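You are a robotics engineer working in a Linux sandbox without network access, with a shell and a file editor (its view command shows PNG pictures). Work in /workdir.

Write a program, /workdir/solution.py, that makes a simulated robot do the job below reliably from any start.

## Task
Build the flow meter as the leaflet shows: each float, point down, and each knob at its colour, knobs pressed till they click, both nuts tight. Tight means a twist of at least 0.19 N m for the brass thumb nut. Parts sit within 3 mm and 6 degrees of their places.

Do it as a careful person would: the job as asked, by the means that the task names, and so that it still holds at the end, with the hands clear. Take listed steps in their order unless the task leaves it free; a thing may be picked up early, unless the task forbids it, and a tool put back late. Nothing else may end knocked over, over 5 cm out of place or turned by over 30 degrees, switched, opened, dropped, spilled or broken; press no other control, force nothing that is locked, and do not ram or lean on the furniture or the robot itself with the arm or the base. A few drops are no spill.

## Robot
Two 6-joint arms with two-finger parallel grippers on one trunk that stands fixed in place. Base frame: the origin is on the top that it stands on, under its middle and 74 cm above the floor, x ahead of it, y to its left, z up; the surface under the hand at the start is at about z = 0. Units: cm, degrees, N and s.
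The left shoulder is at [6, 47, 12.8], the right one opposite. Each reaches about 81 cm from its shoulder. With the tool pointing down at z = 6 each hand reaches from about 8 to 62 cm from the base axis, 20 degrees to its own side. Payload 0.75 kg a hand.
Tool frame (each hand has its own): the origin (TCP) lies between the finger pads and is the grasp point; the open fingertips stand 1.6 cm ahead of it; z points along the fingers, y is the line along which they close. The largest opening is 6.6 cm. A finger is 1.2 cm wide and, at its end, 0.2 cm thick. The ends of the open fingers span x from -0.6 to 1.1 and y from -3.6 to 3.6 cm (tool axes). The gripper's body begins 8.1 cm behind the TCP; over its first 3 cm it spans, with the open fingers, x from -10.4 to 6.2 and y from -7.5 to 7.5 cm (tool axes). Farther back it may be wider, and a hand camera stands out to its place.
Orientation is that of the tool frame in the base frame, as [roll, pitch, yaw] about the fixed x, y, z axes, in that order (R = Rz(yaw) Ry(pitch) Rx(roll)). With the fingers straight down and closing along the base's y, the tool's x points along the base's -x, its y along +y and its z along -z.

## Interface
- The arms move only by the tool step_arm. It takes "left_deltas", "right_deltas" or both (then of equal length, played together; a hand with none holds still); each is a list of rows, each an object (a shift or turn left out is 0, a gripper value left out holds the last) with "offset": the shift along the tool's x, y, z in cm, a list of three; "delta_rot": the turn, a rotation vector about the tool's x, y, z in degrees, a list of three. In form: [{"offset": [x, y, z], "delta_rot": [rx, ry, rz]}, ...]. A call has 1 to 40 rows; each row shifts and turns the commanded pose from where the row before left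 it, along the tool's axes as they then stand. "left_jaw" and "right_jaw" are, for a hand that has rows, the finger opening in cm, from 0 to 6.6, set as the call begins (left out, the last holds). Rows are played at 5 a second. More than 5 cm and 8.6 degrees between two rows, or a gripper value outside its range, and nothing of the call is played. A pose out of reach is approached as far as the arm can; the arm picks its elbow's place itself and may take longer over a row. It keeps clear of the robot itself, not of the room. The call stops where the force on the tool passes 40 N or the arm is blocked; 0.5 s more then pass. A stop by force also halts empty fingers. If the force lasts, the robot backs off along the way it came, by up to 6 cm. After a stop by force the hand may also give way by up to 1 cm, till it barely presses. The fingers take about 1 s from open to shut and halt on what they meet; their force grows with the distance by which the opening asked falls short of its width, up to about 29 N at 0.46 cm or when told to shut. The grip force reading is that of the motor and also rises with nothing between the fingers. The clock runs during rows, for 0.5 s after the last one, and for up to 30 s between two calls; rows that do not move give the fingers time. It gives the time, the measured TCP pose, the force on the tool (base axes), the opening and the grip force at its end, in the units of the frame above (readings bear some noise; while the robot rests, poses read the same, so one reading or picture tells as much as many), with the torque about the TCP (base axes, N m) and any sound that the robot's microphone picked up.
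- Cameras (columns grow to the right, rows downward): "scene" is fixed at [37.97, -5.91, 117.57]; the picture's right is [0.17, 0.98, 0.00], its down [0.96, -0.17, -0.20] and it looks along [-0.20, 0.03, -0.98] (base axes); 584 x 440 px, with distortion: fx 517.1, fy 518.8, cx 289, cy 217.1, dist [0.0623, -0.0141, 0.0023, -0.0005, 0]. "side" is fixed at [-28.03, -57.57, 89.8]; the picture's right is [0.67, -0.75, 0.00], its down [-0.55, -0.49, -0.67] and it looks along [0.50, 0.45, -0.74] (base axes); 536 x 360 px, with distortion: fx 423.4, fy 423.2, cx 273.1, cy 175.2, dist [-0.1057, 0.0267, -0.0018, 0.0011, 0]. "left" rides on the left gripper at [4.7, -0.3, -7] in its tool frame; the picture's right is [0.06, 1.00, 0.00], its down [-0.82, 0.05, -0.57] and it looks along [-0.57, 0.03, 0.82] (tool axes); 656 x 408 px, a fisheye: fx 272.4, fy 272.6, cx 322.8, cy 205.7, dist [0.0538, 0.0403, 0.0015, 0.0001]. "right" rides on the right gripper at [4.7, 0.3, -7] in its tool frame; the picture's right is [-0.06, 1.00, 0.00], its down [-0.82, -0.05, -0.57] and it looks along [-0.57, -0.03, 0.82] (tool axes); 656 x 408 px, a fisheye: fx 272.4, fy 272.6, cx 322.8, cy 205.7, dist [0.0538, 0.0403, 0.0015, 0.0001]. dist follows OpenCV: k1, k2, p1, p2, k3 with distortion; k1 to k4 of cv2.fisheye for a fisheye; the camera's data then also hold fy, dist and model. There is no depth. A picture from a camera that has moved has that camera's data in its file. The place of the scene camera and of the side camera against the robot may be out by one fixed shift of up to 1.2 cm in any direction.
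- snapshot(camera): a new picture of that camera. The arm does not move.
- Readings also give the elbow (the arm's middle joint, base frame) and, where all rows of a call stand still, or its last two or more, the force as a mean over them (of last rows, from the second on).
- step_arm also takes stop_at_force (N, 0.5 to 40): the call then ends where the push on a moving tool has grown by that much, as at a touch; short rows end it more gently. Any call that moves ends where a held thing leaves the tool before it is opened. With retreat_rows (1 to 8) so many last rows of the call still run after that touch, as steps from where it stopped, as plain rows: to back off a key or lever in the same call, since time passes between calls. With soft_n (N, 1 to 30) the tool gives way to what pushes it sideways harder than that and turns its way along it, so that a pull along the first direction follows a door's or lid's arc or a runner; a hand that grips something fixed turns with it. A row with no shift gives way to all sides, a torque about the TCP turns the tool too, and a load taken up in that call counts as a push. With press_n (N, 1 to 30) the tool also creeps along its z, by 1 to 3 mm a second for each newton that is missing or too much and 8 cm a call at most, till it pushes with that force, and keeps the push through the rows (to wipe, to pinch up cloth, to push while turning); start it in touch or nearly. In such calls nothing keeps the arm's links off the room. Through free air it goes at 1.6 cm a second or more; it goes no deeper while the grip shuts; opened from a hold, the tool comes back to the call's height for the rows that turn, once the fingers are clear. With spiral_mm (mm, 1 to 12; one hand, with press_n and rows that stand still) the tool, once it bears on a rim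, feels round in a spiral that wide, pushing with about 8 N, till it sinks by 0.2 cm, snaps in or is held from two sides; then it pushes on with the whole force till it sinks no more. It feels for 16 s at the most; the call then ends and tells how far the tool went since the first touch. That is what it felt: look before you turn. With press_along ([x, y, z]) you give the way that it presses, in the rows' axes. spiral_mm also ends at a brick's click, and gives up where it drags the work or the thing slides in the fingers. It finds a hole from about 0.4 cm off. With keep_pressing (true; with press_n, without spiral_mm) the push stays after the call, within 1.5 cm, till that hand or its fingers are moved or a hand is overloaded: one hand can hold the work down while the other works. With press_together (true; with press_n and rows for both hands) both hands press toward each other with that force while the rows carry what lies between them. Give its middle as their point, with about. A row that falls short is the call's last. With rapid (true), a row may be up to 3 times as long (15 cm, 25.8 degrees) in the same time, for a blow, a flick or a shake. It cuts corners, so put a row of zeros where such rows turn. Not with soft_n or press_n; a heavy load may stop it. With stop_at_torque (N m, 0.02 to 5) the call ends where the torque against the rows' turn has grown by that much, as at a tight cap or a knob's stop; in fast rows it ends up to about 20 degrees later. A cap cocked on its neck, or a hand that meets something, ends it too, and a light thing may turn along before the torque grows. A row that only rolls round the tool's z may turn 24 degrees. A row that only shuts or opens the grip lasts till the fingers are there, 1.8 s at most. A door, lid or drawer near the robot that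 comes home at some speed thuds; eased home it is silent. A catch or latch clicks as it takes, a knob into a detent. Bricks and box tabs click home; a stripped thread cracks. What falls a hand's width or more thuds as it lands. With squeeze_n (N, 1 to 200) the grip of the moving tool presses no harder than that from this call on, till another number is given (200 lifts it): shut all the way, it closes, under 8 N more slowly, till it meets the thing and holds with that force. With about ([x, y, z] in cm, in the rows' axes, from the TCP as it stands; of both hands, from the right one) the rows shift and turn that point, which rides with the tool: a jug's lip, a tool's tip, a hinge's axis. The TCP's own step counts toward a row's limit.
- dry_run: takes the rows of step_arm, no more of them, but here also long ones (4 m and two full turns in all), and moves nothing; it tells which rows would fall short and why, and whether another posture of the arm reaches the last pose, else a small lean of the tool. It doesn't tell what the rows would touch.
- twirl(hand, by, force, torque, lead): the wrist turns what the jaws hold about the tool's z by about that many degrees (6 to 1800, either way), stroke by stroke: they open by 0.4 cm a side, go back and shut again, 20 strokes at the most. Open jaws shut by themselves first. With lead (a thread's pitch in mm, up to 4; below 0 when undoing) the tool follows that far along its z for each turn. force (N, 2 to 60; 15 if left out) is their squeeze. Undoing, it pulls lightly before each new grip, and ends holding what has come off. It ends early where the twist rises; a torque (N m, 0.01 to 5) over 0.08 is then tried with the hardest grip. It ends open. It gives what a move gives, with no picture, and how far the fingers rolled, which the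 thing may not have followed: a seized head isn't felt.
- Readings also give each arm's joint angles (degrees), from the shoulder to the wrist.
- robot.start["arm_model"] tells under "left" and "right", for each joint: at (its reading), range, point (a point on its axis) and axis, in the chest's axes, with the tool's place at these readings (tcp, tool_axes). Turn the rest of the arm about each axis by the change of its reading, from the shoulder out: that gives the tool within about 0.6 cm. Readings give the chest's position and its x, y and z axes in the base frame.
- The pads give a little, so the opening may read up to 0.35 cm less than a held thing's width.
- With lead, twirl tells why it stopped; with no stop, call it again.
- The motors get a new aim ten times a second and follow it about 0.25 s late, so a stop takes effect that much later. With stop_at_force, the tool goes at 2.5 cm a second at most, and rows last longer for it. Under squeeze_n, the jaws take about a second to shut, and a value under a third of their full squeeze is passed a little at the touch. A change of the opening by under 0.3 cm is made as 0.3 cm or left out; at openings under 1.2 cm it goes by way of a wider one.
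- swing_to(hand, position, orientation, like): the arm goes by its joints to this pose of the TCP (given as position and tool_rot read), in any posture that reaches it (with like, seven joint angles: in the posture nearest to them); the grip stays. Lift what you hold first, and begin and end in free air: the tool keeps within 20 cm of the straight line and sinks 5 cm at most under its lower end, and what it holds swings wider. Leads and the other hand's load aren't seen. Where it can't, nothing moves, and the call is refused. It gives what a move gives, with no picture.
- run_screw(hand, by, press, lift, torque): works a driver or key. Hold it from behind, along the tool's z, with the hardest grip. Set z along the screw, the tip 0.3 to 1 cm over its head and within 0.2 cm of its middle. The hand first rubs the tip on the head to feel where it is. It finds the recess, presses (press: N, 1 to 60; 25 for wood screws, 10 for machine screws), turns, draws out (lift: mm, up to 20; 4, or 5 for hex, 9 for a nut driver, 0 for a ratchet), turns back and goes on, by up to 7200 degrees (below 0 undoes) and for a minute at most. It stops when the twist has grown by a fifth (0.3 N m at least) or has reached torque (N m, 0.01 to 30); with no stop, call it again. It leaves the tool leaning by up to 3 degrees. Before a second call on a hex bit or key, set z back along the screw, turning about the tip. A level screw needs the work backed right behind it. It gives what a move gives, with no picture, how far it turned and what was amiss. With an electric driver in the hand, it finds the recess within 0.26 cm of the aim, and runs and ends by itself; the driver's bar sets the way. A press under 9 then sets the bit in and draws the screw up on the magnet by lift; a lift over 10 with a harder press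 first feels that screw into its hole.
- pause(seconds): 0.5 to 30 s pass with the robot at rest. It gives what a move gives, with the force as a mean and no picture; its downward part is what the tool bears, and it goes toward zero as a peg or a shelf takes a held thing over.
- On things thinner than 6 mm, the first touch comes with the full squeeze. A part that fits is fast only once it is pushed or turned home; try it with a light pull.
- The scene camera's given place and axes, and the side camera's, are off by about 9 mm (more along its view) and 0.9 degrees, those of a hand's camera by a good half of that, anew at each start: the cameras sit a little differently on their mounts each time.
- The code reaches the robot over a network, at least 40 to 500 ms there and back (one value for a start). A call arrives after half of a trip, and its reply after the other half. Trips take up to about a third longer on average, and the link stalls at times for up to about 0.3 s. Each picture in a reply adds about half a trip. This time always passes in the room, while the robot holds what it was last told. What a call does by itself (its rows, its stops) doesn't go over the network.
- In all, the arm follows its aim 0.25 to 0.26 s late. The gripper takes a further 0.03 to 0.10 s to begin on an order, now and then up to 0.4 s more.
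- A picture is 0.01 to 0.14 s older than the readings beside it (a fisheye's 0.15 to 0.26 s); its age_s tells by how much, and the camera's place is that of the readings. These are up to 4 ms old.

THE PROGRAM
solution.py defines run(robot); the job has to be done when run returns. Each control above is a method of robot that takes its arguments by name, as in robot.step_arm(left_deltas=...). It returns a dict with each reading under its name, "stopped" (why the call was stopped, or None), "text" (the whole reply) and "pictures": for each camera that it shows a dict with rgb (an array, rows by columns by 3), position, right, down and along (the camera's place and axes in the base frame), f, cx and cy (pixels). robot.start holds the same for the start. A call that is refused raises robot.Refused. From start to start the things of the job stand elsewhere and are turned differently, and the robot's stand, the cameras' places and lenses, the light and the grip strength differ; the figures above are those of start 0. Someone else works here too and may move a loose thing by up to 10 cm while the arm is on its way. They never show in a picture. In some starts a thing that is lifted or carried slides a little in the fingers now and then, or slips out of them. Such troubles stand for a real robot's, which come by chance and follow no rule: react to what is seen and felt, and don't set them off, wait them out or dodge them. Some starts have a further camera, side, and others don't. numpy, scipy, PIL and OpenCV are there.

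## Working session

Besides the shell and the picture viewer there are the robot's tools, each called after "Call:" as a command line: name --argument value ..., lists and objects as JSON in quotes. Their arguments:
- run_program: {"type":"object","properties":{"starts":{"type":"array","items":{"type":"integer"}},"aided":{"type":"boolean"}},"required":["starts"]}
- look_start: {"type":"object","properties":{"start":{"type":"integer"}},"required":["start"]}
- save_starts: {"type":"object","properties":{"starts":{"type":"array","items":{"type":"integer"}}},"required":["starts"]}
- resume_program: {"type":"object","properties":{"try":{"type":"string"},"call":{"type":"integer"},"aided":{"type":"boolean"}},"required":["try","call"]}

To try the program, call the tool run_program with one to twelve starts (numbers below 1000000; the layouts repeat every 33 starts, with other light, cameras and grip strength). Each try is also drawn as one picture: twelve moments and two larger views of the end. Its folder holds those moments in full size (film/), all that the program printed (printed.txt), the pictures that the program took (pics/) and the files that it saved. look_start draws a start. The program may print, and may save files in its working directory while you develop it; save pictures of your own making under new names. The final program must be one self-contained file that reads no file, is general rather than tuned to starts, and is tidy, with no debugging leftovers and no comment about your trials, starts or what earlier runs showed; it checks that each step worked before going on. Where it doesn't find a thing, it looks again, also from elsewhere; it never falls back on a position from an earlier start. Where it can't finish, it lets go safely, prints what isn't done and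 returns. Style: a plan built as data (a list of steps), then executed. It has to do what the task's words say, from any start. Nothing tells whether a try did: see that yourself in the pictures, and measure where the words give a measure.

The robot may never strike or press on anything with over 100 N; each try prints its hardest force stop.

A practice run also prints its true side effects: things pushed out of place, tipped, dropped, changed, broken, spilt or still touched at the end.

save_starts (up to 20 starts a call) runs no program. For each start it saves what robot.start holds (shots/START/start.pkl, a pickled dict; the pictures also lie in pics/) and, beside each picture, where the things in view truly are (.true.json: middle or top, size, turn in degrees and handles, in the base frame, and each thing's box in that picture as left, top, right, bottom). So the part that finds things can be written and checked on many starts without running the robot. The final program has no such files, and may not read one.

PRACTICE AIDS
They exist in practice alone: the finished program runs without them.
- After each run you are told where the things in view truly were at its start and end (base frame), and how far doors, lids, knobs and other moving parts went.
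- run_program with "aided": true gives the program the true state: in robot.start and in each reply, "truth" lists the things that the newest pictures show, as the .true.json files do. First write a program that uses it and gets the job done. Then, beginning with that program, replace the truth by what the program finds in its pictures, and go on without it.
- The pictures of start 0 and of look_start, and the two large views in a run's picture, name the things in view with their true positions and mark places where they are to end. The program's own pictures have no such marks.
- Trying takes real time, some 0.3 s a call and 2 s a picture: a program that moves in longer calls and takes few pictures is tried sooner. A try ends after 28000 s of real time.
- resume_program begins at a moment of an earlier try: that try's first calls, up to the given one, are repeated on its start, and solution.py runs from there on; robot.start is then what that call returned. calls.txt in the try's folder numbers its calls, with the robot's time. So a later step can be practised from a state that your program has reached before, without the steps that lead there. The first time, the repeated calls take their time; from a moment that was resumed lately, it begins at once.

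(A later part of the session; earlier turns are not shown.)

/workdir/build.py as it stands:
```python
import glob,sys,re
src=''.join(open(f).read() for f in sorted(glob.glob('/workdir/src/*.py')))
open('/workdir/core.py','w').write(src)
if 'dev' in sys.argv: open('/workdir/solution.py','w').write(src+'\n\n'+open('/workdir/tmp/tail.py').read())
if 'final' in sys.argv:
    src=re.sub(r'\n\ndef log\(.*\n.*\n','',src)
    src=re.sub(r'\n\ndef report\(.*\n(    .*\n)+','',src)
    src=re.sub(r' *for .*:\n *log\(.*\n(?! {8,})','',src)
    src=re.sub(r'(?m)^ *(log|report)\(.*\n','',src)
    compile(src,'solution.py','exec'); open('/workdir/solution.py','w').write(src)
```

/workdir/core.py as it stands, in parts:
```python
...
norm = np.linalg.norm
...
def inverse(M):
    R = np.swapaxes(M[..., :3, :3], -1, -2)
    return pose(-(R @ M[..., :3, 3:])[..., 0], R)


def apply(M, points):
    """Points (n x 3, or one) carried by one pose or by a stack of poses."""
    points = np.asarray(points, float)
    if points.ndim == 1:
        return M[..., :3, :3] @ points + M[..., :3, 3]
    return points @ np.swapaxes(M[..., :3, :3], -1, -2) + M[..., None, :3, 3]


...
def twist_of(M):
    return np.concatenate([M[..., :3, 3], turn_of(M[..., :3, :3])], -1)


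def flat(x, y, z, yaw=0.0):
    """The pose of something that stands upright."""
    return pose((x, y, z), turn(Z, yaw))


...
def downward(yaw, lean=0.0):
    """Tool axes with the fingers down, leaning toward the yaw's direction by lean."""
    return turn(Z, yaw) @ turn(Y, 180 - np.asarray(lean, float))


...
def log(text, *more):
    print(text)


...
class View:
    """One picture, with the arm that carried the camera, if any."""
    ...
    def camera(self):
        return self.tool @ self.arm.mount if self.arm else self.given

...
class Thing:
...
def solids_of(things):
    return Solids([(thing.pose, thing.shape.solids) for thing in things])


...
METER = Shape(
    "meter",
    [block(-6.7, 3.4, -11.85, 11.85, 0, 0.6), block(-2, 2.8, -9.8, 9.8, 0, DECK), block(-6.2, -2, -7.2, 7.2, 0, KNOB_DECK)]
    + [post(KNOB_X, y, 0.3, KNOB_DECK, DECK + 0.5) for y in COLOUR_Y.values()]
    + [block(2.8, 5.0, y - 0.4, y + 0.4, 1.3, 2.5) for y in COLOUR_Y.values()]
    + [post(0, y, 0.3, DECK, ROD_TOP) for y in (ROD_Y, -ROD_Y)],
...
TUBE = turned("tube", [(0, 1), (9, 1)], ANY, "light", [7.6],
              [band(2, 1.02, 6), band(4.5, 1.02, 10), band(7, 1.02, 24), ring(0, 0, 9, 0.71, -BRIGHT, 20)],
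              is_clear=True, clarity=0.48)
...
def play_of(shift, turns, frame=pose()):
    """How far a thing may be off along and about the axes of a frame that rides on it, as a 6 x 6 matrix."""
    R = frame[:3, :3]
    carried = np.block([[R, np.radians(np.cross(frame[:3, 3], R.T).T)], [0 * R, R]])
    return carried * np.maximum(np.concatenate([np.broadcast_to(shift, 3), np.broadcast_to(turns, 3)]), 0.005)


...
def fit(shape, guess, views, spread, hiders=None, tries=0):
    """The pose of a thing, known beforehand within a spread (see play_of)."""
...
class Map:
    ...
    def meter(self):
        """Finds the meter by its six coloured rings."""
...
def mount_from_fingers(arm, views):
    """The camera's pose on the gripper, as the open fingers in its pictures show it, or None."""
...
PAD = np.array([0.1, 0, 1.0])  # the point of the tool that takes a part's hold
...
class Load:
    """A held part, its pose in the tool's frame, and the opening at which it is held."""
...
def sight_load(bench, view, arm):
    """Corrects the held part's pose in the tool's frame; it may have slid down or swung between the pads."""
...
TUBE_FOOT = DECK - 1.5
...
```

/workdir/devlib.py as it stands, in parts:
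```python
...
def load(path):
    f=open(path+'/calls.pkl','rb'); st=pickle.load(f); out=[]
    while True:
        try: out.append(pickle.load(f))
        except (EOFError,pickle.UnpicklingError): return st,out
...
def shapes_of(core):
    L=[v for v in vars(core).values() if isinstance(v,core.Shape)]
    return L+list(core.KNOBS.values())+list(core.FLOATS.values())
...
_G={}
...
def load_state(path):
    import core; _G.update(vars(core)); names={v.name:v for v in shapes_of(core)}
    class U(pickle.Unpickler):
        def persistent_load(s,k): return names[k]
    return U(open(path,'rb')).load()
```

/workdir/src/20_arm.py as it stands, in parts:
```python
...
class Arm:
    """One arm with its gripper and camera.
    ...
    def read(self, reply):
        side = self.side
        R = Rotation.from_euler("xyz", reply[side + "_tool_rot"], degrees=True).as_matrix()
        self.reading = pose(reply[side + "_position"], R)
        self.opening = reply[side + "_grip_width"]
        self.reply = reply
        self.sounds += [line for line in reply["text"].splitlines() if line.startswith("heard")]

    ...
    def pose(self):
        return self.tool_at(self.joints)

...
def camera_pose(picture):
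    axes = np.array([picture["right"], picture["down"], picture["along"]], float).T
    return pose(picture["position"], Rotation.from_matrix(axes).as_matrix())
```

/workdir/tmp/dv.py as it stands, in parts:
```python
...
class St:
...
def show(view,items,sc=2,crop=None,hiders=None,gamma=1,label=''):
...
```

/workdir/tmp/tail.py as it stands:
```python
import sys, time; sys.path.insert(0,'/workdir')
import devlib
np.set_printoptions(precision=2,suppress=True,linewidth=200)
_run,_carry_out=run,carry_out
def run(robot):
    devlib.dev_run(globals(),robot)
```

```bash
cd /workdir && cat src/20_arm.py src/55_calibration.py src/70_grips.py
```

```text
# ---------------------------------------------------------------- the arms

UPPER_ARM, FOREARM, HAND = np.array([6.0, 0.0, 30.0]), 30.0, 20.0
JOINT_LOW = np.array([-165, -95, 22, -110, 14, -170.0])
JOINT_HIGH = np.array([165, 66, 165, 110, 122, 170.0])
SLACK = np.array([0.2, 0.5, 0.3, 0.12, 0.17, 0.22])  # how far friction holds each joint behind its aim
STIFFNESS = np.array([43, 265, 227, 10.4, 37, 10.4])  # N m for each radian
ROLL = np.eye(6)[5]
WIDE_OPEN = 6.6


class Arm:
    """One arm with its gripper and camera.

    The joints' readings are off by constant offsets, and the shoulder is not
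    quite where it is said to be; the calibration finds both. joints and pose
    are the corrected ones, and so are all goals.
    """

    def __init__(self, robot, side):
        self.robot, self.side = robot, side
        start = robot.start
        self.shoulder = np.add(start["arm_model"][side]["point"][1], start["chest position"])
        self.outward = np.sign(self.shoulder[1])
        self.offsets, self.misplaced, self.sag = np.zeros(6), pose(), np.zeros(6)
        self.sounds = []
        self.read(start)
        self.given_mount = inverse(self.reading) @ camera_pose(start["pictures"][side])
        self.mount, self.seen_mount = self.given_mount, None
        self.command = self.reading
        self.jaw = self.opening
        self.load = None

    def links(self, q):
        """The elbow's and the wrist's places and the tool's pose at these joint angles."""
        q = np.moveaxis(np.asarray(q, float), -1, 0)
        upper = turn(Z, q[0]) @ turn(Y, q[1])
        fore = upper @ turn(Y, q[2] - 90)
        tool = fore @ turn(X, q[3]) @ turn(Y, q[4]) @ turn(X, q[5]) @ turn(Y, 90)
        elbow = self.shoulder + upper @ UPPER_ARM
        wrist = elbow + FOREARM * fore[..., 0]
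        tool = pose(wrist + HAND * tool[..., 2], tool)
        return apply(self.misplaced, elbow), apply(self.misplaced, wrist), self.misplaced @ tool

    def tool_at(self, q):
        return self.links(q)[2]

    def joints_for(self, tool, spare=0.05):
        """Joint angles, elbow up, for tool poses; NaN where the arm has not this much length to spare."""
        tool = inverse(self.misplaced) @ tool
        x, y, z = np.moveaxis(tool[..., :3, 3] - HAND * tool[..., :3, 2] - self.shoulder, -1, 0)
        far, upper = np.sqrt(x * x + y * y + z * z), norm(UPPER_ARM)
        short = far > upper + FOREARM - spare
        at_shoulder = np.arccos(np.clip((upper**2 + far**2 - FOREARM**2) / (2 * upper * far), -1, 1))
        at_elbow = np.arccos(np.clip((upper**2 + FOREARM**2 - far**2) / (2 * upper * FOREARM), -1, 1))
        crank = np.arctan2(UPPER_ARM[0], UPPER_ARM[2])
        a, b, c = np.degrees([np.arctan2(y, x), np.arctan2(np.hypot(x, y), z) - at_shoulder - crank,
                              np.pi - at_elbow + crank])
        M = np.swapaxes(turn(Z, a) @ turn(Y, b + c - 90), -1, -2) @ tool[..., :3, :3] @ turn(Y, -90)
        d, e, f = np.degrees([np.arctan2(M[..., 1, 0], -M[..., 2, 0]), np.arccos(np.clip(M[..., 0, 0], -1, 1)),
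                              np.arctan2(M[..., 0, 1], M[..., 0, 2])])
        return np.where(short[..., None], np.nan, np.stack([a, b, c, d, e, f], -1))

    def leeway(self, q):
        """How far joint angles are from the nearest end of their range; below 0 out of reach."""
        return np.nan_to_num(np.minimum(q - JOINT_LOW, JOINT_HIGH - q).min(-1), nan=-99)

    def read(self, reply):
        side = self.side
        R = Rotation.from_euler("xyz", reply[side + "_tool_rot"], degrees=True).as_matrix()
        self.reading = pose(reply[side + "_position"], R)
        self.opening = reply[side + "_grip_width"]
        self.reply = reply
        self.sounds += [line for line in reply["text"].splitlines() if line.startswith("heard")]

    def corrected(self, reading):
        """The true joint angles at a pose as the robot reads it."""
        return self.joints_for(self.misplaced @ reading, -np.inf) + self.offsets

    def as_read(self, q):
        return inverse(self.misplaced) @ self.tool_at(np.asarray(q) - self.offsets)

    @property
    def joints(self):
        return self.corrected(self.reading)

    @property
    def pose(self):
        return self.tool_at(self.joints)

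    def divide(self, path, step, angle, eased=False):
        """The path from its first set of joint angles on, in legs of at most this step and angle."""
        if not np.isfinite(path).all():
            raise Trouble(f"the {self.side} arm is too short")
        legs = []
        for a, b in zip(path, path[1:]):
            poses = self.tool_at(np.linspace(a, b, 7))
            moves = 6 * twist_of(inverse(poses[:-1]) @ poses[1:])
            count = max(norm(moves[:, :3], axis=1).max() / step, norm(moves[:, 3:], axis=1).max() / angle,
                        np.abs(b - a).max() / angle)
            parts = np.linspace(0, 1, int(1.5 * count + 3 if eased else count + 2))[1:, None]
            legs += list(a + (b - a) * (parts**2 * (3 - 2 * parts) if eased else parts))
        return np.array(legs)

    def rows(self, poses):
        """Rows that lead through these poses, to two decimals as the robot takes them, and the pose at their end."""
        rows, here = [], self.command
        for goal in poses:
            step = np.round(twist_of(inverse(here) @ goal), 2)
            rows.append({"offset": step[:3].tolist(), "delta_rot": step[3:].tolist()})
            here = here @ twist(step)
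        return {self.side + "_deltas": rows}, here

    def can_reach(self, path):
        """Whether the robot itself finds that the arm can take these joint angles in turn."""
        rows = self.rows(self.as_read(self.divide([self.joints, *path], 15, 30)))[0]
        return "fall short" not in self.robot.dry_run(**rows)["text"]

    def send(self, goals, jaw=None, **options):
        """Plays a row for each pose, given as the robot reads it. Only a call with options may end early."""
        settings = dict(options)
        if jaw is not None:
            self.jaw = settings[self.side + "_jaw"] = float(np.clip(jaw, 0, WIDE_OPEN))
        for first in range(0, len(goals), 40):
            rows, end = self.rows(goals[first:first + 40])
            self.read(self.robot.step_arm(**rows, **settings))
            why = self.reply["stopped"] or ("out of reach" if "out of reach" in self.reply["text"] else None)
            self.command = self.reading if why else end
            if why and not options:
                raise Trouble(f"the {self.side} arm stopped: {why}")

    def play(self, aims, jaw=None, **options):
        """Aims at each set of joint angles in turn."""
        self.send(self.as_read(self.divide([self.corrected(self.command), *aims], 4.5, 8.0)), jaw, **options)

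    def roll(self, by):
        """Turns the wrist alone; gives the twist (N m) that is read against a clockwise turn."""
        self.send(self.command @ pose(R=turn(Z, np.linspace(0, by, int(abs(by) / 20) + 2)[1:])))
        return self.reply[self.side + "_wrist_torque"][2]

    def follow(self, path, jaw=None, eased=False, learn=0.7):
        """Moves through joint angles, aiming beyond them by what each joint sags and sticks."""
        path = self.divide([self.joints, *path], 3.5, 6.5, eased)
        heading = np.clip(np.diff(path, axis=0, prepend=[self.joints]) / 0.05, -1, 1)
        self.play(path + self.sag + SLACK * heading, jaw)
        self.sag = np.clip(self.sag + learn * np.abs(heading[-1]) * (path[-1] - self.joints), -2, 2)

    def slide(self, goal, step=0.8, **options):
        """Moves the tool on a straight line to a pose."""
        count = int(norm(goal[:3, 3] - self.pose[:3, 3]) / step) + 1
        self.follow(self.joints_for(between(self.pose, goal, np.linspace(0, 1, count + 1)[1:])), **options)

    def settle(self, goal, tolerance, point=(0, 0, 1), tries=8):
        """Brings a point of the tool level with and over its place at the goal.

        Each try backs off a little and comes down again, so that friction
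        holds every joint from the side from which it goes on.
        """
        q, lower = self.joints_for(np.array([goal, shifted(goal, -0.5 * Z)]))
        down = np.where(lower - q < -0.01, -1, 1)
        back = q - down * [0.3, 0.6, 0.7, 0.4, 0.5, 0.4]
        sag, heights = self.sag, []
        for count in range(tries):
            miss = apply(self.pose, point) - apply(goal, point)
            heights.append(miss[2])
            if norm(miss * [1, 1, 0.5]) < tolerance * (1 + 0.1 * count):
                return
            if count > 2 and min(heights[-3:]) > 0.28 and self.reply[self.side + "_contact_force"][2] > 5:
                self.sag = sag
                raise Trouble(f"something is in the {self.side} hand's way")
            self.follow([back, q - 0.2 * down, q], learn=0.6)

    def push(self, force, point, shift=(0, 0, 0)):
        """Aims each joint at a shift of the tool, and beyond by as much as makes a point of it bear with a force (N)."""
        q = self.joints
        levers = (apply(self.tool_at(q + 0.01 * np.eye(6)), point) - apply(self.pose, point)) / np.radians(0.01)
        beyond = np.degrees(0.01 * levers @ force / STIFFNESS) + np.nan_to_num(self.joints_for(shifted(self.pose, shift)) - q)
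        beyond += SLACK * np.clip(beyond / 0.2, -1, 1)
        self.play(np.linspace(self.corrected(self.command), q + self.sag + beyond, 4)[1:])

    def grip(self, jaw):
        self.send([self.command], jaw)

    def rest(self, seconds=0.5):
        self.read(self.robot.pause(seconds=seconds))


def camera_pose(picture):
    axes = np.array([picture["right"], picture["down"], picture["along"]], float).T
    return pose(picture["position"], Rotation.from_matrix(axes).as_matrix())


# ---------------------------------------------------------------- calibration

# Of the joints' readings, the camera's mount and the shoulder's place.
LIKELY_ERRORS = np.array([[3.0] * 6, [0.7] * 6, [0.4, 0.4, 0.2, 0.2, 0.2, 0.01]])


@dataclass
class Sighting:
    """A landmark's pose in a camera's frame, with weights that tell how well each direction is known."""
    view: View
    landmark: Thing
    pose: np.ndarray
    weights: np.ndarray


def sighting(view, landmark, found):
    floor = np.diag(np.square([0.02, 0.02, 0.02, 0.08, 0.08, 0.08]))
    information = found.information @ np.linalg.inv(np.eye(6) + floor @ found.information)
    sizes, axes = np.linalg.eigh((information + information.T) / 2)
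    return Sighting(view, landmark, inverse(view.camera) @ found.pose, (axes * np.sqrt(np.maximum(sizes, 0))).T)


def mount_from_fingers(arm, views):
    """The camera's pose on the gripper, as the open fingers in its pictures show it, or None."""
    still = [copy.copy(view) for view in views]
    for view in still:
        view.read_joints, view.known = views[0].read_joints, views[0].known
    along = unit(arm.mount[:3, 3])
    found = max((fit(FINGERS, still[0].tool @ pose(far * along), still, play_of(0.5, 0.5), tries=4000)
                 for far in (-2, -1, 0, 1, 2)), key=lambda f: f.count)
    found = max(found, fit(FINGERS, found.pose, still, play_of(0.3, 0.5), tries=4000), key=lambda f: f.count)
    return inverse(found.pose) @ still[0].camera if found.support > 0.55 else None


def calibrate(arms, sightings):
    """Finds the arms' errors, the cameras' mounts and the landmarks' poses that agree with the sightings."""
    landmarks = list(dict.fromkeys(s.landmark for s in sightings))
    groups = [[s for s in sightings if s.view.arm is arm] for arm in arms]

    def adopt(values):
        hands, places = values[:18 * len(arms)].reshape(-1, 3, 6), values[18 * len(arms):].reshape(-1, 4)
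        for arm, (offsets, mount, foot) in zip(arms, hands):
            arm.offsets, arm.mount = offsets, arm.given_mount @ twist(mount)
            arm.misplaced = pose(arm.shoulder) @ twist(foot) @ pose(-arm.shoulder)
        for thing, place in zip(landmarks, places):
            thing.pose = flat(*place)
        return hands, places

    def misfit(values):
        hands, places = adopt(values)
        terms = [places[:, 2] / 0.06, (hands / LIKELY_ERRORS).ravel()]
        for arm, group in zip(arms, groups):
            if arm.seen_mount is not None:
                terms.append(twist_of(arm.mount @ inverse(arm.seen_mount)) / [0.08, 0.025, 0.08, 0.4, 0.4, 0.4])
            if group:
                cameras = arm.tool_at(np.array([s.view.read_joints for s in group]) + arm.offsets) @ arm.mount
                seen = cameras @ np.array([s.pose for s in group])
                astray = twist_of(inverse(seen) @ np.array([s.landmark.pose for s in group]))
                terms.append((np.array([s.weights for s in group]) @ astray[..., None]).ravel())
        return np.concatenate(terms)

    start = [[*arm.offsets, *twist_of(inverse(arm.given_mount) @ arm.mount),
              *twist_of(pose(-arm.shoulder) @ arm.misplaced @ pose(arm.shoulder))] for arm in arms]
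    start += [[*thing.pose[:3, 3], yaw_of(thing.pose)] for thing in landmarks]
    values = np.concatenate(start)
    for width in (300, 100, 30, 10, 5, 3, 3, 3):
        here = misfit(values)
        slopes = np.array([misfit(values + 1e-4 * step) - here for step in np.eye(len(values))]).T / 1e-4
        weights = 1 / np.hypot(1, here / width)
        values -= np.linalg.lstsq(slopes * weights[:, None], here * weights, rcond=None)[0]
    adopt(values)


# ---------------------------------------------------------------- choosing grips

PAD = np.array([0.1, 0, 1.0])  # the point of the tool that takes a part's hold
LIFT = 5.0
EASY, HARD = 5.5, 25  # costs from which a move is worth one, or two, stops on the way


@dataclass
class Place:
    """Where a part is let go, from how much higher it comes down, and how the hand steps aside as it opens."""
    pose: np.ndarray
    entry: float = 0.0
    aside: tuple = (0, 0, 0)


@dataclass
class Move:
    """One arm's way to carry a part: its pose in the tool's frame, on the table and at the end."""
    part: Thing
    arm: Arm
    grip: np.ndarray
    opening: float
    start: np.ndarray
    place: Place
    cost: float
    is_final: bool = True

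    @property
    def tool(self):
        return self.start @ inverse(self.grip)


def grips_of(shape, cramped):
    """The poses that a part may have in the tool's frame, and what each gives up in safety."""
    leans = np.arange(-180, 180, 7.5) if shape.is_round else np.arange(-50, 51, 2.5)
    lean, across, out, hold = grid(leans, (0, -0.25, 0.3) if cramped else (0,), (0, 0.3) if cramped else (0,),
                                   range(1 if shape.is_round and not cramped else len(shape.holds)))
    held = pose(np.array(shape.holds)[hold], downward(0 if shape.is_round else 90, lean))
    risks = 4 * (np.abs(across) + out) + (2 * hold if shape.is_round else 0.12 * held[:, 1, 3]**2)
    return pose(PAD + across[:, None] * X + out[:, None] * Z) @ inverse(held), risks


def alike(shape, where):
    """The poses in which a part looks as it does in this one."""
    if not shape.is_round:
        return where @ pose(R=turn(Z, [0, 180]))
    if not 10 < tilt_of(where) < 170:
        return where @ pose(R=turn(Z, np.arange(0, 360, 15)))
    turned_ = where @ pose(R=turn(Z, np.degrees(np.arctan2(where[2, 1], where[2, 0])) + np.array([0, 180])))
    return np.vstack([turned_, shape.flipped(turned_)]) if shape.is_reversible else turned_


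def pick_opening(shape, cramped=False):
    return min(shape.width + (0.9 if cramped else 1.4), WIDE_OPEN)


def release_opening(shape):
    return max(shape.width + 0.7, 1.3)


def hold_costs(bench, arm, part, place, grips, opening, rise):
    """For each grip and each like pose, how awkward it is to come down on a part that stands at a place."""
    tools = pose(place.aside) @ alike(part.shape, place.pose) @ inverse(grips)[:, None]
    costs = np.full(tools.shape[:2], np.inf)
    usable = tools[..., 2, 2] < -0.45
    q = arm.joints_for(np.array([shifted(tools[usable], height * Z) for height in (0, 1.2, 2.5, (2.5 + rise) / 2, rise)]))
    leeway = arm.leeway(q).min(0)
    space = bench.space(arm, hand_balls(opening), [part], parked(bench.other(arm)), [Thing(part.shape, place.pose)])
    gaps = space.clearance(np.where(leeway[:, None] > 0, q, np.nan)).min(0)
    awkward = (((180 - tilt_of(tools[usable])) / 22)**2 + (q[0, :, 5] / 110)**2 + (q[0, :, 3] / 50)**2
               + np.interp(leeway, (0, 3, 4.5, 8), (60, 12, 1.5, 0))
               + np.interp(gaps, (-0.5, -0.3, 0, 0.1, 0.25, 0.5), (120, 40, 9, 4, 1.2, 0)))
    costs[usable] = np.where(gaps > -0.5, awkward, np.inf)
    return costs


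def put_costs(bench, arm, part, place, grips):
    return hold_costs(bench, arm, part, place, grips, release_opening(part.shape), place.entry + 2.5)


def least_cost(moves):
    return min([move.cost for move in moves], default=np.inf)


def varied(moves, count):
    """The first so many moves, leaving out those that come to the part much as an earlier one does."""
    chosen, left = [], np.ones(len(moves), bool)
    approaches = np.array([[*move.tool[:3, :3].ravel(), move.arm.outward] for move in moves])
    while left.any() and len(chosen) < count:
        chosen.append(moves[left.argmax()])
        left &= norm(approaches - approaches[left.argmax()], axis=1) > 0.3
    return chosen


def moves_between(bench, part, start, place):
    """The ways in which one arm can take a part from a pose to a place, the best first."""
    starts, ends, moves = alike(part.shape, start), alike(part.shape, place.pose), []
    for cramped, arm in itertools.product((False, True), bench.arms):
        if cramped and least_cost(moves) < EASY:
            break
        (grips, risks), opening = grips_of(part.shape, cramped), pick_opening(part.shape, cramped)
        picks = hold_costs(bench, arm, part, Place(start), grips, opening, LIFT)
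        grips, risks, picks = (values[np.isfinite(picks).any(1)] for values in (grips, risks, picks))
        if len(grips):
            puts = put_costs(bench, arm, part, place, grips)
            costs = 0.5 * picks + (puts.min(1) + risks + cramped)[:, None]
            moves += [Move(part, arm, grips[g], opening, starts[s], replace(place, pose=ends[puts[g].argmin()]), costs[g, s])
                      for g, s in np.argwhere(np.isfinite(costs))]
    return varied(sorted(moves, key=lambda move: move.cost)[:2000], 20)


def stops_for(bench, part, lying):
    """Free places on the mat, between the arms, where a part may be stood or laid down."""
    shape, ways = part.shape, [pose()]
    if lying:
        rest = min(shape.lying, key=lambda rest: abs(tilt_of(rest) - tilt_of(part.pose)))
        ways = [flat(0, 0, 0, yaw) @ rest for yaw in range(0, 360, 45 if shape.is_round else 360)]
    x, y, yaw = grid(np.arange(10, 45, 2.0), np.arange(-24, 25, 2.0), (0,) if shape.is_round else (0, 45, 90, 135))
    spots = pose(np.column_stack([x, y, 0 * x]), turn(Z, yaw))
    balls = np.vstack([filling(shape, way) for way in ways])
    solids = solids_of([*bench.fixed[1:], *bench.standing(part)])
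    gaps = (solids.distance(apply(spots, balls[:, :3]), 9.0) - balls[:, 3]).min(1)
    chosen = []
    for k in np.argsort(0.2 * np.abs(y) + 0.05 * x - np.minimum(gaps, 5)):
        if len(chosen) < 3 and gaps[k] > 1.2 and all(norm((spot - spots[k])[:3, 3]) > 7 for spot in chosen):
            chosen.append(spots[k])
    return [Place(spot @ way) for spot in chosen for way in ways]


def relays(bench, part, place):
    """Moves to a stop on the mat, from which the other hand or another grip does better.

    A part that is far from upright may first have to be laid down another way round.
    """
    def followed_by(moves, onward):
        return [replace(move, cost=move.cost + onward + 2, is_final=False) for move in moves[:7] if np.isfinite(onward)]

    def moves_via(start, stop, onward):
        return followed_by(moves_between(bench, part, start, stop), onward) if np.isfinite(onward) else []

    stands = [(stop, least_cost(moves_between(bench, part, stop.pose, place))) for stop in stops_for(bench, part, False)]
    moves = [move for stand in stands for move in moves_via(part.pose, *stand)]
    if stands and part.shape.is_round and tilt_of(part.pose) > 10 and least_cost(moves) > HARD:
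        lays = [(stop, moves_between(bench, part, part.pose, stop)) for stop in stops_for(bench, part, True)]
        for stop, there in sorted((lay for lay in lays if lay[1]), key=lambda lay: least_cost(lay[1]))[:8]:
            nearest = min(stands, key=lambda stand: norm((stand[0].pose - stop.pose)[:3, 3]))
            moves += followed_by(there, least_cost(moves_via(stop.pose, *nearest)))
    return moves


def hides_its_ends(part):
    """Whether it is a knob on its side, which shows its top or its bore only once it is stood up."""
    return part.shape in KNOBS.values() and 10 < tilt_of(part.pose) < 170


def choose_move(bench, parts, place, whim):
    """The best move for any of these parts; the greater the whim, the likelier another one."""
    moves = [move for part in parts if not hides_its_ends(part) for move in moves_between(bench, part, part.pose, place)]
    if least_cost(moves) > EASY:
        moves += [move for part in parts if part.state == "loose" for move in relays(bench, part, place)]
    for move in sorted(moves, key=lambda move: move.cost + whim * bench.chance.random())[:30]:
        bench.park(bench.other(move.arm))
        above, there = move.arm.joints_for(np.array([shifted(move.tool, LIFT * Z), move.tool]))
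        way = bench.way(move.arm, above, move.opening)
        if way and move.arm.can_reach([*way, there]):
            return move
    raise Trouble(f"no hand can take the {parts[0].shape.name} to its place")
```

```bash
cd /workdir && grep -h -A22 -E "STEP (5|6|7) " runs/036_start226/log.txt | grep -E "STEP|load|seat|tube " | cut -c1-170 | head -40; echo; for r in runs/03[3-6]_*; do awk '/STEP (5|6|7) /{on=1} /STEP 8 /{on=0} on&&/ seat /{printf "%s ", $4}' $r/log.txt; done; echo; nproc
```

```text
 283   498 STEP 5 real 573
 285   504 tube left cost 0.7 final True lean 0 0 at [35.6  18.26  5.03] opening 3.4
 288   510   tube 0.41/62 [ 0.02 -0.02  0.   -0.08  0.26 -0.  ]
 295   518   tube 0.43/66 [ 0.04 -0.    0.01 -0.2   0.4   0.  ]
 299   523   load 0.39/63 [ 0.01  0.02  0.01  0.15 -0.43 -0.01] w 1.89 | err [ 0.33 -0.17 -0.15] tilt 1/1
 299   523   load 0.47/79 [ -0.    -0.01   0.73  -0.06 -37.1   -0.04] w 1.89 | err [ 1.57 -1.42 -0.21] tilt 36/1
 302   532   load 0.47/75 [ 0.   -0.03  0.01  0.38 -0.24  0.  ] w 1.89 | err [ 0.08 -0.13 -0.14] tilt 0/1
 302   532   load 0.49/82 [ -0.02  -0.02   0.74  -0.03 -37.07  -0.01] w 1.89 | err [ 0.98 -1.64 -0.17] tilt 37/1
 305   536   load 0.49/78 [ 0.02  0.01 -0.01  0.14 -0.13 -0.  ] w 1.89 | err [ 0.14 -0.24 -0.07] tilt 0/1
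 305   536   load 0.49/78 [ 0.03  0.01 -0.02  0.15 -0.19 -0.  ] w 1.89 | err [ 0.13 -0.23 -0.06] tilt 0/1
 315   548   seat 0.45/69 [ 0.03 -0.   -0.03  0.29 -0.1   0.  ] | err [ 0.09 -0.1  -0.01] tilt 0/0
 315   548 STEP 6 real 642
 316   548 tube left cost 0.7 final True lean 0 0 at [35.58 29.21  4.99] opening 3.4
 319   554   tube 0.40/62 [ 0.    0.01  0.01 -0.08  0.57  0.  ]
 324   560   tube 0.43/67 [ 0.02 -0.02  0.01 -0.04  0.16  0.  ]
 328   564   load 0.45/72 [-0.02 -0.01 -0.03  0.26 -0.3  -0.  ] w 1.89 | err [ 0.34 -0.14 -0.09] tilt 1/0
 328   564   load 0.48/79 [ -0.01  -0.01   0.64   0.02 -37.05   0.  ] w 1.89 | err [ 1.9  -1.02 -0.15] tilt 36/0
 331   573   load 0.47/75 [-0.01  0.   -0.02  0.26 -0.34 -0.  ] w 1.89 | err [ 0.11 -0.17 -0.11] tilt 0/0
 331   573   load 0.49/82 [ -0.03  -0.01   0.67  -0.03 -36.96  -0.  ] w 1.89 | err [ 1.02 -1.72 -0.18] tilt 37/0
 334   577   load 0.47/76 [ 0.01  0.   -0.01  0.08 -0.03  0.  ] w 1.89 | err [ 0.05 -0.1  -0.03] tilt 0/1
 334   577   load 0.49/83 [ -0.02  -0.03   0.66  -0.04 -36.76  -0.02] w 1.89 | err [ 0.93 -1.67 -0.06] tilt 37/1
 345   591   seat 0.50/78 [ 0.02 -0.    0.04 -0.13 -0.13  0.  ] | err [ 0.06 -0.04  0.04] tilt 0/0
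 345   591 STEP 7 real 712
 346   591 tube left cost 0.8 final True lean 8 8 at [35.57 23.77  4.96] opening 3.4
 349   597   tube 0.44/68 [ 0.01  0.02  0.01  0.09  0.57 -0.  ]
 353   601   tube 0.45/69 [ 0.03 -0.05  0.02 -0.2   0.64 -0.  ]
 357   605   load 0.54/88 [ 0.02 -0.01 -0.01  0.22 -0.73 -0.01] w 1.89 | err [ 0.3  -0.2  -0.06] tilt 1/1
 357   605   load 0.55/89 [ 0.06 -0.01 -0.05  0.23 -0.97 -0.01] w 1.89 | err [ 0.28 -0.18 -0.02] tilt 1/1
 360   612   load 0.55/89 [-0.    0.    0.    0.05  0.08 -0.  ] w 1.89 | err [ 0.07 -0.19 -0.06] tilt 1/1
 360   612   load 0.56/89 [ 0.02  0.   -0.01  0.04 -0.07 -0.  ] w 1.89 | err [ 0.07 -0.18 -0.04] tilt 1/1
 363   615   load 0.56/89 [-0.    0.01  0.01  0.09  0.02 -0.  ] w 1.89 | err [ 0.05 -0.17 -0.11] tilt 0/0
 363   615   load 0.56/89 [ 0.03  0.02 -0.02  0.15 -0.2  -0.  ] w 1.89 | err [ 0.04 -0.14 -0.07] tilt 0/0
 378   632   seat 0.50/77 [ 0.07 -0.01 -0.06  0.24 -0.2   0.  ] | err [ 0.04 -0.07 -0.08] tilt 0/0
 378   632 STEP 8 real 768

0.51/73 0.55/78 0.53/75 0.46/66 0.49/70 0.52/74 0.47/67 0.51/73 0.54/76 0.42/59 0.60/84 0.44/63 0.41/58 0.55/78 0.51/73 0.52/74 0.56/80 0.53/75 0.57/81 0.51/71 0.52/73 0.54/76 0.53/75 0.52/74 0.53/75 0.48/67 0.47/67 0.50/71 0.53/76 0.51/73 0.47/67 0.56/80 0.52/74 0.55/78 0.49/69 0.43/62 0.48/69 0.48/74 0.48/75 0.51/78 0.56/85 0.61/93 0.46/71 0.49/75 0.46/71 0.47/72 0.52/80 0.47/73 0.44/68 0.46/71 0.48/73 0.49/75 0.49/76 0.51/79 0.51/79 0.52/80 0.39/60 0.44/68 0.40/62 0.45/69 0.30/46 0.42/65 0.53/82 0.51/78 0.38/58 0.57/88 0.42/65 0.46/72 0.51/78 0.57/87 0.53/82 0.41/64 0.44/67 0.41/64 0.37/57 0.41/62 0.41/63 0.41/63 0.44/68 0.40/62 0.46/70 0.46/71 0.47/73 0.55/85 0.56/86 0.55/85 0.40/61 0.38/58 0.43/66 0.40/62 0.50/77 0.49/76 0.42/65 0.43/67 0.45/69 0.44/67 0.44/68 0.47/73 0.43/67 0.46/71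 0.45/69 0.42/65 0.43/66 0.44/67 0.47/73 0.51/79 0.51/78 0.46/71 0.47/72 0.46/70 0.45/70 0.44/68 0.50/76 0.53/82 0.54/84 0.57/87 0.49/76 0.52/81 0.52/81 0.57/88 0.59/90 0.54/83 0.40/62 0.38/60 0.40/62 0.48/75 0.46/70 0.49/75 0.50/78 0.49/76 0.52/80 0.52/80 0.58/90 0.66/100 0.45/69 0.50/78 0.50/77 0.50/77 0.48/74 0.48/74 0.47/73 0.46/71 0.52/80 0.47/72 0.50/78 0.52/80 
2
```

```bash
cd /workdir && cat > tmp/ld.py <<'E'
import glob,re,numpy as np,collections
D=collections.defaultdict(list)
for r in sorted(glob.glob('runs/03[3-6]_*')):
    L=open(r+'/log.txt').read().splitlines(); name=None; i=0
    while i<len(L):
        m=re.match(r' *(\d+) +\d+ ([a-z ]+) (left|right) cost',L[i])
        if m: name=m[2].split()[-1]
        if '  load ' in L[i] and i+1<len(L) and '  load ' in L[i+1]:
            o=[]
            for l in L[i:i+2]:
                m=re.match(r' *(\d+) +\d+   load ([\d.]+)/(\d+) \[(.*?)\] w \S+(?: \| err \[(.*?)\] tilt (\d+)/(\S+))?',l)
                s,c=float(m[2]),int(m[3]); o.append(dict(s=s,c=c,sc=s*c/(c+10),tw=np.array(m[4].split(),float),err=np.array(m[5].split(),float) if m[5] else None,t=m[6],tt=m[7],call=m[1]))
            D[name].append((r[5:],*o)); i+=1
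        i+=1
for n,v in D.items():
    ns=np.array([a['s'] for r,a,b in v]); print('==',n,len(v),'near support pct',np.percentile(ns,[0,1,5,25,50]).round(2))
    far=[(b['sc']-a['sc'],r,a,b) for r,a,b in v if abs(b['tw'][4])>8 or np.abs(b['tw'][:3]).max()>0.4]
    print('  far differs:',len(far),'margins pct',np.percentile([f[0] for f in far],[50,75,90,97,100]).round(2) if far else '')
    for d,r,a,b in sorted(far,key=lambda f:-f[0])[:7]:
        print('   %.2f %s call %s near %.2f/%d far %.2f/%d tw %s | near err %s tilt %s/%s | far err %s tilt %s'%(d,r,a['call'],a['s'],a['c'],b['s'],b['c'],b['tw'][[0,2,4]].round(1),a['err'],a['t'],a['tt'],b['err'],b['t']))
E
python3 tmp/ld.py
```

```text
== knob 507 near support pct [0.43 0.49 0.55 0.63 0.67]
  far differs: 1 margins pct [0.04 0.04 0.04 0.04 0.04]
   0.04 034_start126 call 134 near 0.49/19 far 0.54/21 tw [-0.2  0.3 12.4] | near err [-0.05 -0.16  0.06] tilt 1/1 | far err [-0.04 -0.35 -0.21] tilt 13
== sleeve 316 near support pct [0.   0.05 0.14 0.63 0.7 ]
  far differs: 19 margins pct [0.12 0.13 0.17 0.31 0.45]
   0.45 033_start83 call 282 near 0.39/25 far 0.86/54 tw [-0.   1.6 -1.4] | near err [ 0.13 -0.05  1.63] tilt 2/2 | far err [0.28 0.05 0.01] tilt 2
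   0.20 034_start128 call 431 near 0.53/36 far 0.74/49 tw [0.  1.2 1. ] | near err [-0.43 -0.04  1.2 ] tilt 1/1 | far err [-0.49 -0.06  0.  ] tilt 2
   0.17 035_start193 call 450 near 0.05/4 far 0.28/18 tw [-0.  -0.5 15.3] | near err [-0.27 -0.99  9.18] tilt 3/0 | far err [-0.62 -1.51  9.76] tilt 18
   0.15 035_start193 call 402 near 0.04/3 far 0.24/18 tw [ 0.  -0.6 -3.8] | near err [-0.37 -0.91  9.17] tilt 2/0 | far err [-0.36 -0.79  9.79] tilt 1
   0.13 035_start193 call 414 near 0.06/5 far 0.24/18 tw [-0.  -0.6 -5.2] | near err [-0.5  -0.91  9.01] tilt 3/0 | far err [-0.43 -0.72  9.65] tilt 2
   0.13 035_start193 call 331 near 0.06/4 far 0.23/18 tw [ -0.   -0.4 -14.5] | near err [-0.34 -0.93  9.21] tilt 3/0 | far err [-0.01 -0.44  9.71] tilt 12
   0.12 035_start193 call 426 near 0.07/5 far 0.23/18 tw [-0.1 -0.6 -4.6] | near err [-0.24 -0.62  9.05] tilt 3/0 | far err [-0.35 -0.7   9.64] tilt 2
== tube 415 near support pct [0.28 0.32 0.43 0.5  0.55]
  far differs: 28 margins pct [0.03 0.07 0.09 0.26 0.27]
   0.27 036_start217 call 324 near 0.30/47 far 0.57/93 tw [ 0.   0.8 -1.1] | near err [ 0.04 -0.07  0.8 ] tilt 2/0 | far err [ 0.05 -0.08 -0.03] tilt 0
   0.26 034_start126 call 316 near 0.30/48 far 0.56/90 tw [ 0.1  0.4 -1.4] | near err [ 0.04 -0.05  0.5 ] tilt 1/1 | far err [ 0.   -0.02  0.05] tilt 1
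   0.11 033_start80 call 433 near 0.34/41 far 0.46/54 tw [0.  1.  1.1] | near err [ 0.63 -1.02 -1.93] tilt 5/7 | far err [ 0.53 -0.87 -2.96] tilt 5
   0.08 033_start80 call 491 near 0.28/23 far 0.37/30 tw [ 0.  -0.5 -4.3] | near err [ 0.56 -1.17 -3.81] tilt 1/79 | far err [ 0.68 -1.38 -3.33] tilt 3
   0.08 034_start146 call 832 near 0.37/58 far 0.45/75 tw [ -0.1   0.8 -23.6] | near err [-0.11 -0.07 -0.14] tilt 1/0 | far err [ 1.08 -0.65 -0.61] tilt 23
   0.08 036_start226 call 299 near 0.39/63 far 0.47/79 tw [ -0.    0.7 -37.1] | near err [ 0.33 -0.17 -0.15] tilt 1/1 | far err [ 1.57 -1.42 -0.21] tilt 36
   0.07 035_start168 call 389 near 0.42/67 far 0.49/82 tw [ -0.    0.5 -22.7] | near err [ 0.1  -0.1  -0.15] tilt 1/1 | far err [ 1.05 -0.65 -0.37] tilt 21
== float 423 near support pct [0.26 0.53 0.68 0.79 0.84]
  far differs: 2 margins pct [0.21 0.25 0.28 0.29 0.29]
   0.29 034_start128 call 707 near 0.53/11 far 0.81/24 tw [0.1 0.5 0.9] | near err [-0.02  0.03 -0.21] tilt 0/7 | far err [-0.1   0.03 -0.67] tilt 1
   0.12 034_start146 call 1660 near 0.63/18 far 0.77/22 tw [0.1 0.5 3.3] | near err [ 0.07  0.01 -0.1 ] tilt 0/1 | far err [-0.07 -0.07 -0.56] tilt 3
== stopper 424 near support pct [0.23 0.45 0.54 0.63 0.69]
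  far differs: 7 margins pct [0.13 0.16 0.18 0.19 0.2 ]
   0.20 034_start122 call 748 near 0.50/35 far 0.71/48 tw [-0.1  0.4 -3.3] | near err [-0.14 -0.11  0.21] tilt 102/105 | far err [-0.06 -0.06 -0.21] tilt 104
   0.17 033_start96 call 590 near 0.25/19 far 0.43/33 tw [-0.  -0.8 -0.2] | near err [ 0.13  0.05 -0.45] tilt 15/5 | far err [0.09 0.02 0.28] tilt 15
   0.16 033_start96 call 600 near 0.23/17 far 0.40/30 tw [ 0.  -0.7 -0.2] | near err [ 0.22 -0.03 -0.6 ] tilt 0/18 | far err [ 0.22 -0.03  0.19] tilt 0
   0.13 033_start96 call 597 near 0.30/22 far 0.44/33 tw [ 0.  -0.8 -0.8] | near err [ 0.25 -0.02 -0.52] tilt 0/18 | far err [ 0.21 -0.01  0.33] tilt 1
   0.12 034_start122 call 779 near 0.44/23 far 0.57/30 tw [ -0.   -0.2 -31. ] | near err [0.14 0.4  0.07] tilt 1/30 | far err [0.03 0.03 0.06] tilt 30
   0.10 034_start122 call 773 near 0.35/18 far 0.46/24 tw [-0.  -0.  30.6] | near err [-0.04  0.33  0.14] tilt 106/106 | far err [0.04 0.28 0.6 ] tilt 76
   0.07 034_start122 call 776 near 0.47/22 far 0.53/28 tw [ -0.   -0.2 -30.7] | near err [0.16 0.46 0.13] tilt 1/31 | far err [0.05 0.05 0.12] tilt 31
== bar 171 near support pct [0.01 0.04 0.34 0.61 0.63]
  far differs: 10 margins pct [0.04 0.19 0.25 0.29 0.3 ]
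   0.30 035_start184 call 628 near 0.35/40 far 0.66/75 tw [-0.   0.5  0.9] | near err [ 0.16 -0.19  0.44] tilt 2/1 | far err [ 0.04 -0.09  0.17] tilt 1
   0.24 036_start206 call 733 near 0.39/46 far 0.64/75 tw [0.  0.5 1.4] | near err [ 0.22 -0.14  0.49] tilt 4/2 | far err [ 0.13 -0.1   0.15] tilt 2
   0.22 036_start221 call 734 near 0.42/40 far 0.65/62 tw [ 0.   0.4 -0.1] | near err [ 0.08 -0.03  0.53] tilt 2/0 | far err [-0.   -0.07  0.17] tilt 0
   0.07 033_start74 call 661 near 0.03/3 far 0.13/15 tw [-0.   1.1  0.5] | near err [ 0.18 -0.09  0.05] tilt 1/22 | far err [ 0.22 -0.04 -1.07] tilt 1
   0.05 033_start74 call 668 near 0.04/5 far 0.11/13 tw [-0.1  1.7 -5.7] | near err [0.09 0.1  0.01] tilt 1/34 | far err [ 0.02  0.22 -1.75] tilt 6
   0.03 033_start74 call 696 near 0.05/6 far 0.09/10 tw [0.1 1.2 3.3] | near err [ 0.13 -0.08 -0.1 ] tilt 0/38 | far err [ 0.12 -0.14 -1.29] tilt 3
   0.02 033_start74 call 665 near 0.01/2 far 0.06/7 tw [-0.1  1.2 -6.1] | near err [0.03 0.15 0.02] tilt 2/44 | far err [ 0.03  0.22 -1.16] tilt 5
== nut 315 near support pct [0.27 0.5  0.61 0.66 0.7 ]
  far differs: 3 margins pct [0.07 0.14 0.18 0.2  0.21]
   0.21 034_start125 call 1711 near 0.51/24 far 0.75/31 tw [0.1 0.4 1.7] | near err None tilt None/None | far err None tilt None
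   0.07 034_start125 call 1689 near 0.55/21 far 0.61/26 tw [-0.2  1.1 -4.5] | near err None tilt None/None | far err None tilt None
   0.05 034_start125 call 1686 near 0.53/20 far 0.57/24 tw [-0.2  1.  -4.6] | near err None tilt None/None | far err None tilt None
```

```bash
cd /workdir && cat > tmp/tb1.py <<'E'
# labelled views of the sockets from logged runs
from dv import *
import glob,re
out=[]
for r in sorted(glob.glob('runs/03[356]_*')):
    L=open(r+'/log.txt').read()
    if 'TROUBLE tube' in L: continue
    S={}
    for p in glob.glob(r+'/state_*.pkl'):
        try: b,k,n=load_state(p)
        except Exception as e: continue
        S[k]=(b,n)
    if 8 not in S: continue
    st,calls=load(r); b=S[8][0]; A={a.side:a for a in b.arms}
    for i,(n,kw,rep) in enumerate(calls[:S[11][1] if 11 in S else S[8][1]]):
        if isinstance(rep,str): continue
        if n=='snapshot' and i>S[0][1]:
            c=kw['camera']; v=View(rep['pictures'][c],A[c]); v.call=i+1; v.run=r[5:]
            v.step=max(k for k in S if S[k][1]<=i); v.last=(i+1==S[v.step+1][1]) if v.step+1 in S else False
            if norm(v.camera[:3,3]-apply(b.meter.pose,(0,0,9)))<22: out.append((v,b.meter.pose,S[v.step][0].things))
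        elif 'left_position' in rep:
            for a in A.values(): a.read(rep)
    for a in A.values(): a.reply=None
    print(r,len(out),flush=True)
names={id(v):v.name for v in shapes_of(core)}
class P(pickle.Pickler):
    def persistent_id(s,o): return names.get(id(o))
P(open('tmp/tb.pkl','wb')).dump(out)
E
python3 build.py; python3 tmp/tb1.py | tail -3; ls -la tmp/tb.pkl; free -g | head -2
```

```text
runs/036_start227 1237
runs/036_start228 1275
runs/036_start230 1314
-rw-r--r-- 1 agent agent 1058085951 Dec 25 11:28 tmp/tb.pkl
               total        used        free      shared  buff/cache   available
Mem:               3           0           2           0           1           3
```

```bash
cd /workdir && cat > tmp/fake.py <<'E'
# views from the pictures of a final-build run (no readings): the mount comes from the fingers
from dv import *
import glob,json,re,types,copy
class FV(View):
    def __init__(s,p,arm,opening):
        d=json.load(open(p[:-4]+'.json')); d['rgb']=np.ascontiguousarray(cv2.imread(p)[:,:,::-1]); s.lens,s.rgb,s.arm,s.opening,s.given=d,d['rgb'],arm,opening,camera_pose(d); s.read_joints=s.known=None; s.path=p
    @property
    def tool(s): return s.given@inverse(s.arm.mount)
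    @property
    def camera(s): return s.given
def fake_arm(r,side):
    st,_=load('runs/036_start226') if not hasattr(fake_arm,'st') else (fake_arm.st,0); fake_arm.st=st
    a=Arm(St(st),side); P=sorted([p for p in glob.glob(r+'/pics/*_%s.png'%side) if '000_' not in p],key=lambda p:int(p.split('/')[-1].split('_')[0]))
    V=[FV(p,a,6.6) for p in P[2:10:2]]
    for v in V: v.given=V[0].given
    a.mount=mount_from_fingers(a,V); return a
def load_tb():
    names={v.name:v for v in shapes_of(core)}
    class U(pickle.Unpickler):
        def persistent_load(s,k): return names[k]
    import devlib; devlib._G.update(vars(core))
    return U(open('tmp/tb.pkl','rb')).load()
E
cat > tmp/tb2.py <<'E'
from fake import *
r='runs/039_start357'; a=fake_arm(r,'left'); print(a.mount[:3,3])
V={k:FV(r+'/pics/%d_left.png'%k,a,o) for k,o in ((414,1.89),(417,1.89),(420,1.89),(428,1.89),(432,2.7))}
m=fit(METER,flat(27,0,0,0),[V[432]],play_of(1.2,3),tries=8000); print('meter',m.support,m.count,m.pose[:3,3])
seat=m.pose@pose((0,-4.6,TUBE_FOOT)); f=fit(TUBE,seat,[V[432]],play_of((.1,.1,.3),1.5),solids_of([Thing(METER,m.pose)]),600); print('seat',f.support,f.count,twist_of(inverse(seat)@f.pose))
ims=[show(V[432],[(TUBE,f.pose)],3,(160,200),solids_of([Thing(METER,m.pose)]))]
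v=V[414]; R=v.tool[:3,:3].T
for lean in (0,7.5):
  grip=pose(PAD)@inverse(pose((0,0,7.6),downward(0,lean)))
  arm=types.SimpleNamespace(load=Load(Thing(TUBE,pose()),grip,1.89),opening=1.89)
  b=types.SimpleNamespace(standing=lambda:[Thing(METER,m.pose)])
  core.log=lambda t,*a:print(t); sight_load(b,v,arm); ims.append(show(v,[(TUBE,v.tool@arm.load.pose)],3,(160,200)))
cv2.imwrite('tmp/o.png',np.hstack(ims)); pickle.dump((m.pose,a.mount),open('tmp/m357.pkl','wb'))
E
cd /workdir && PYTHONPATH=tmp python3 tmp/tb2.py
```

```text
Traceback (most recent call last):
  File "/workdir/tmp/tb2.py", line 1, in <module>
    from fake import *
  File "/workdir/tmp/fake.py", line 2, in <module>
    from dv import *
  File "/workdir/tmp/dv.py", line 2, in <module>
    from core import *
  File "/workdir/core.py", line 13, in <module>
    import cv2
ModuleNotFoundError: No module named 'cv2'
```

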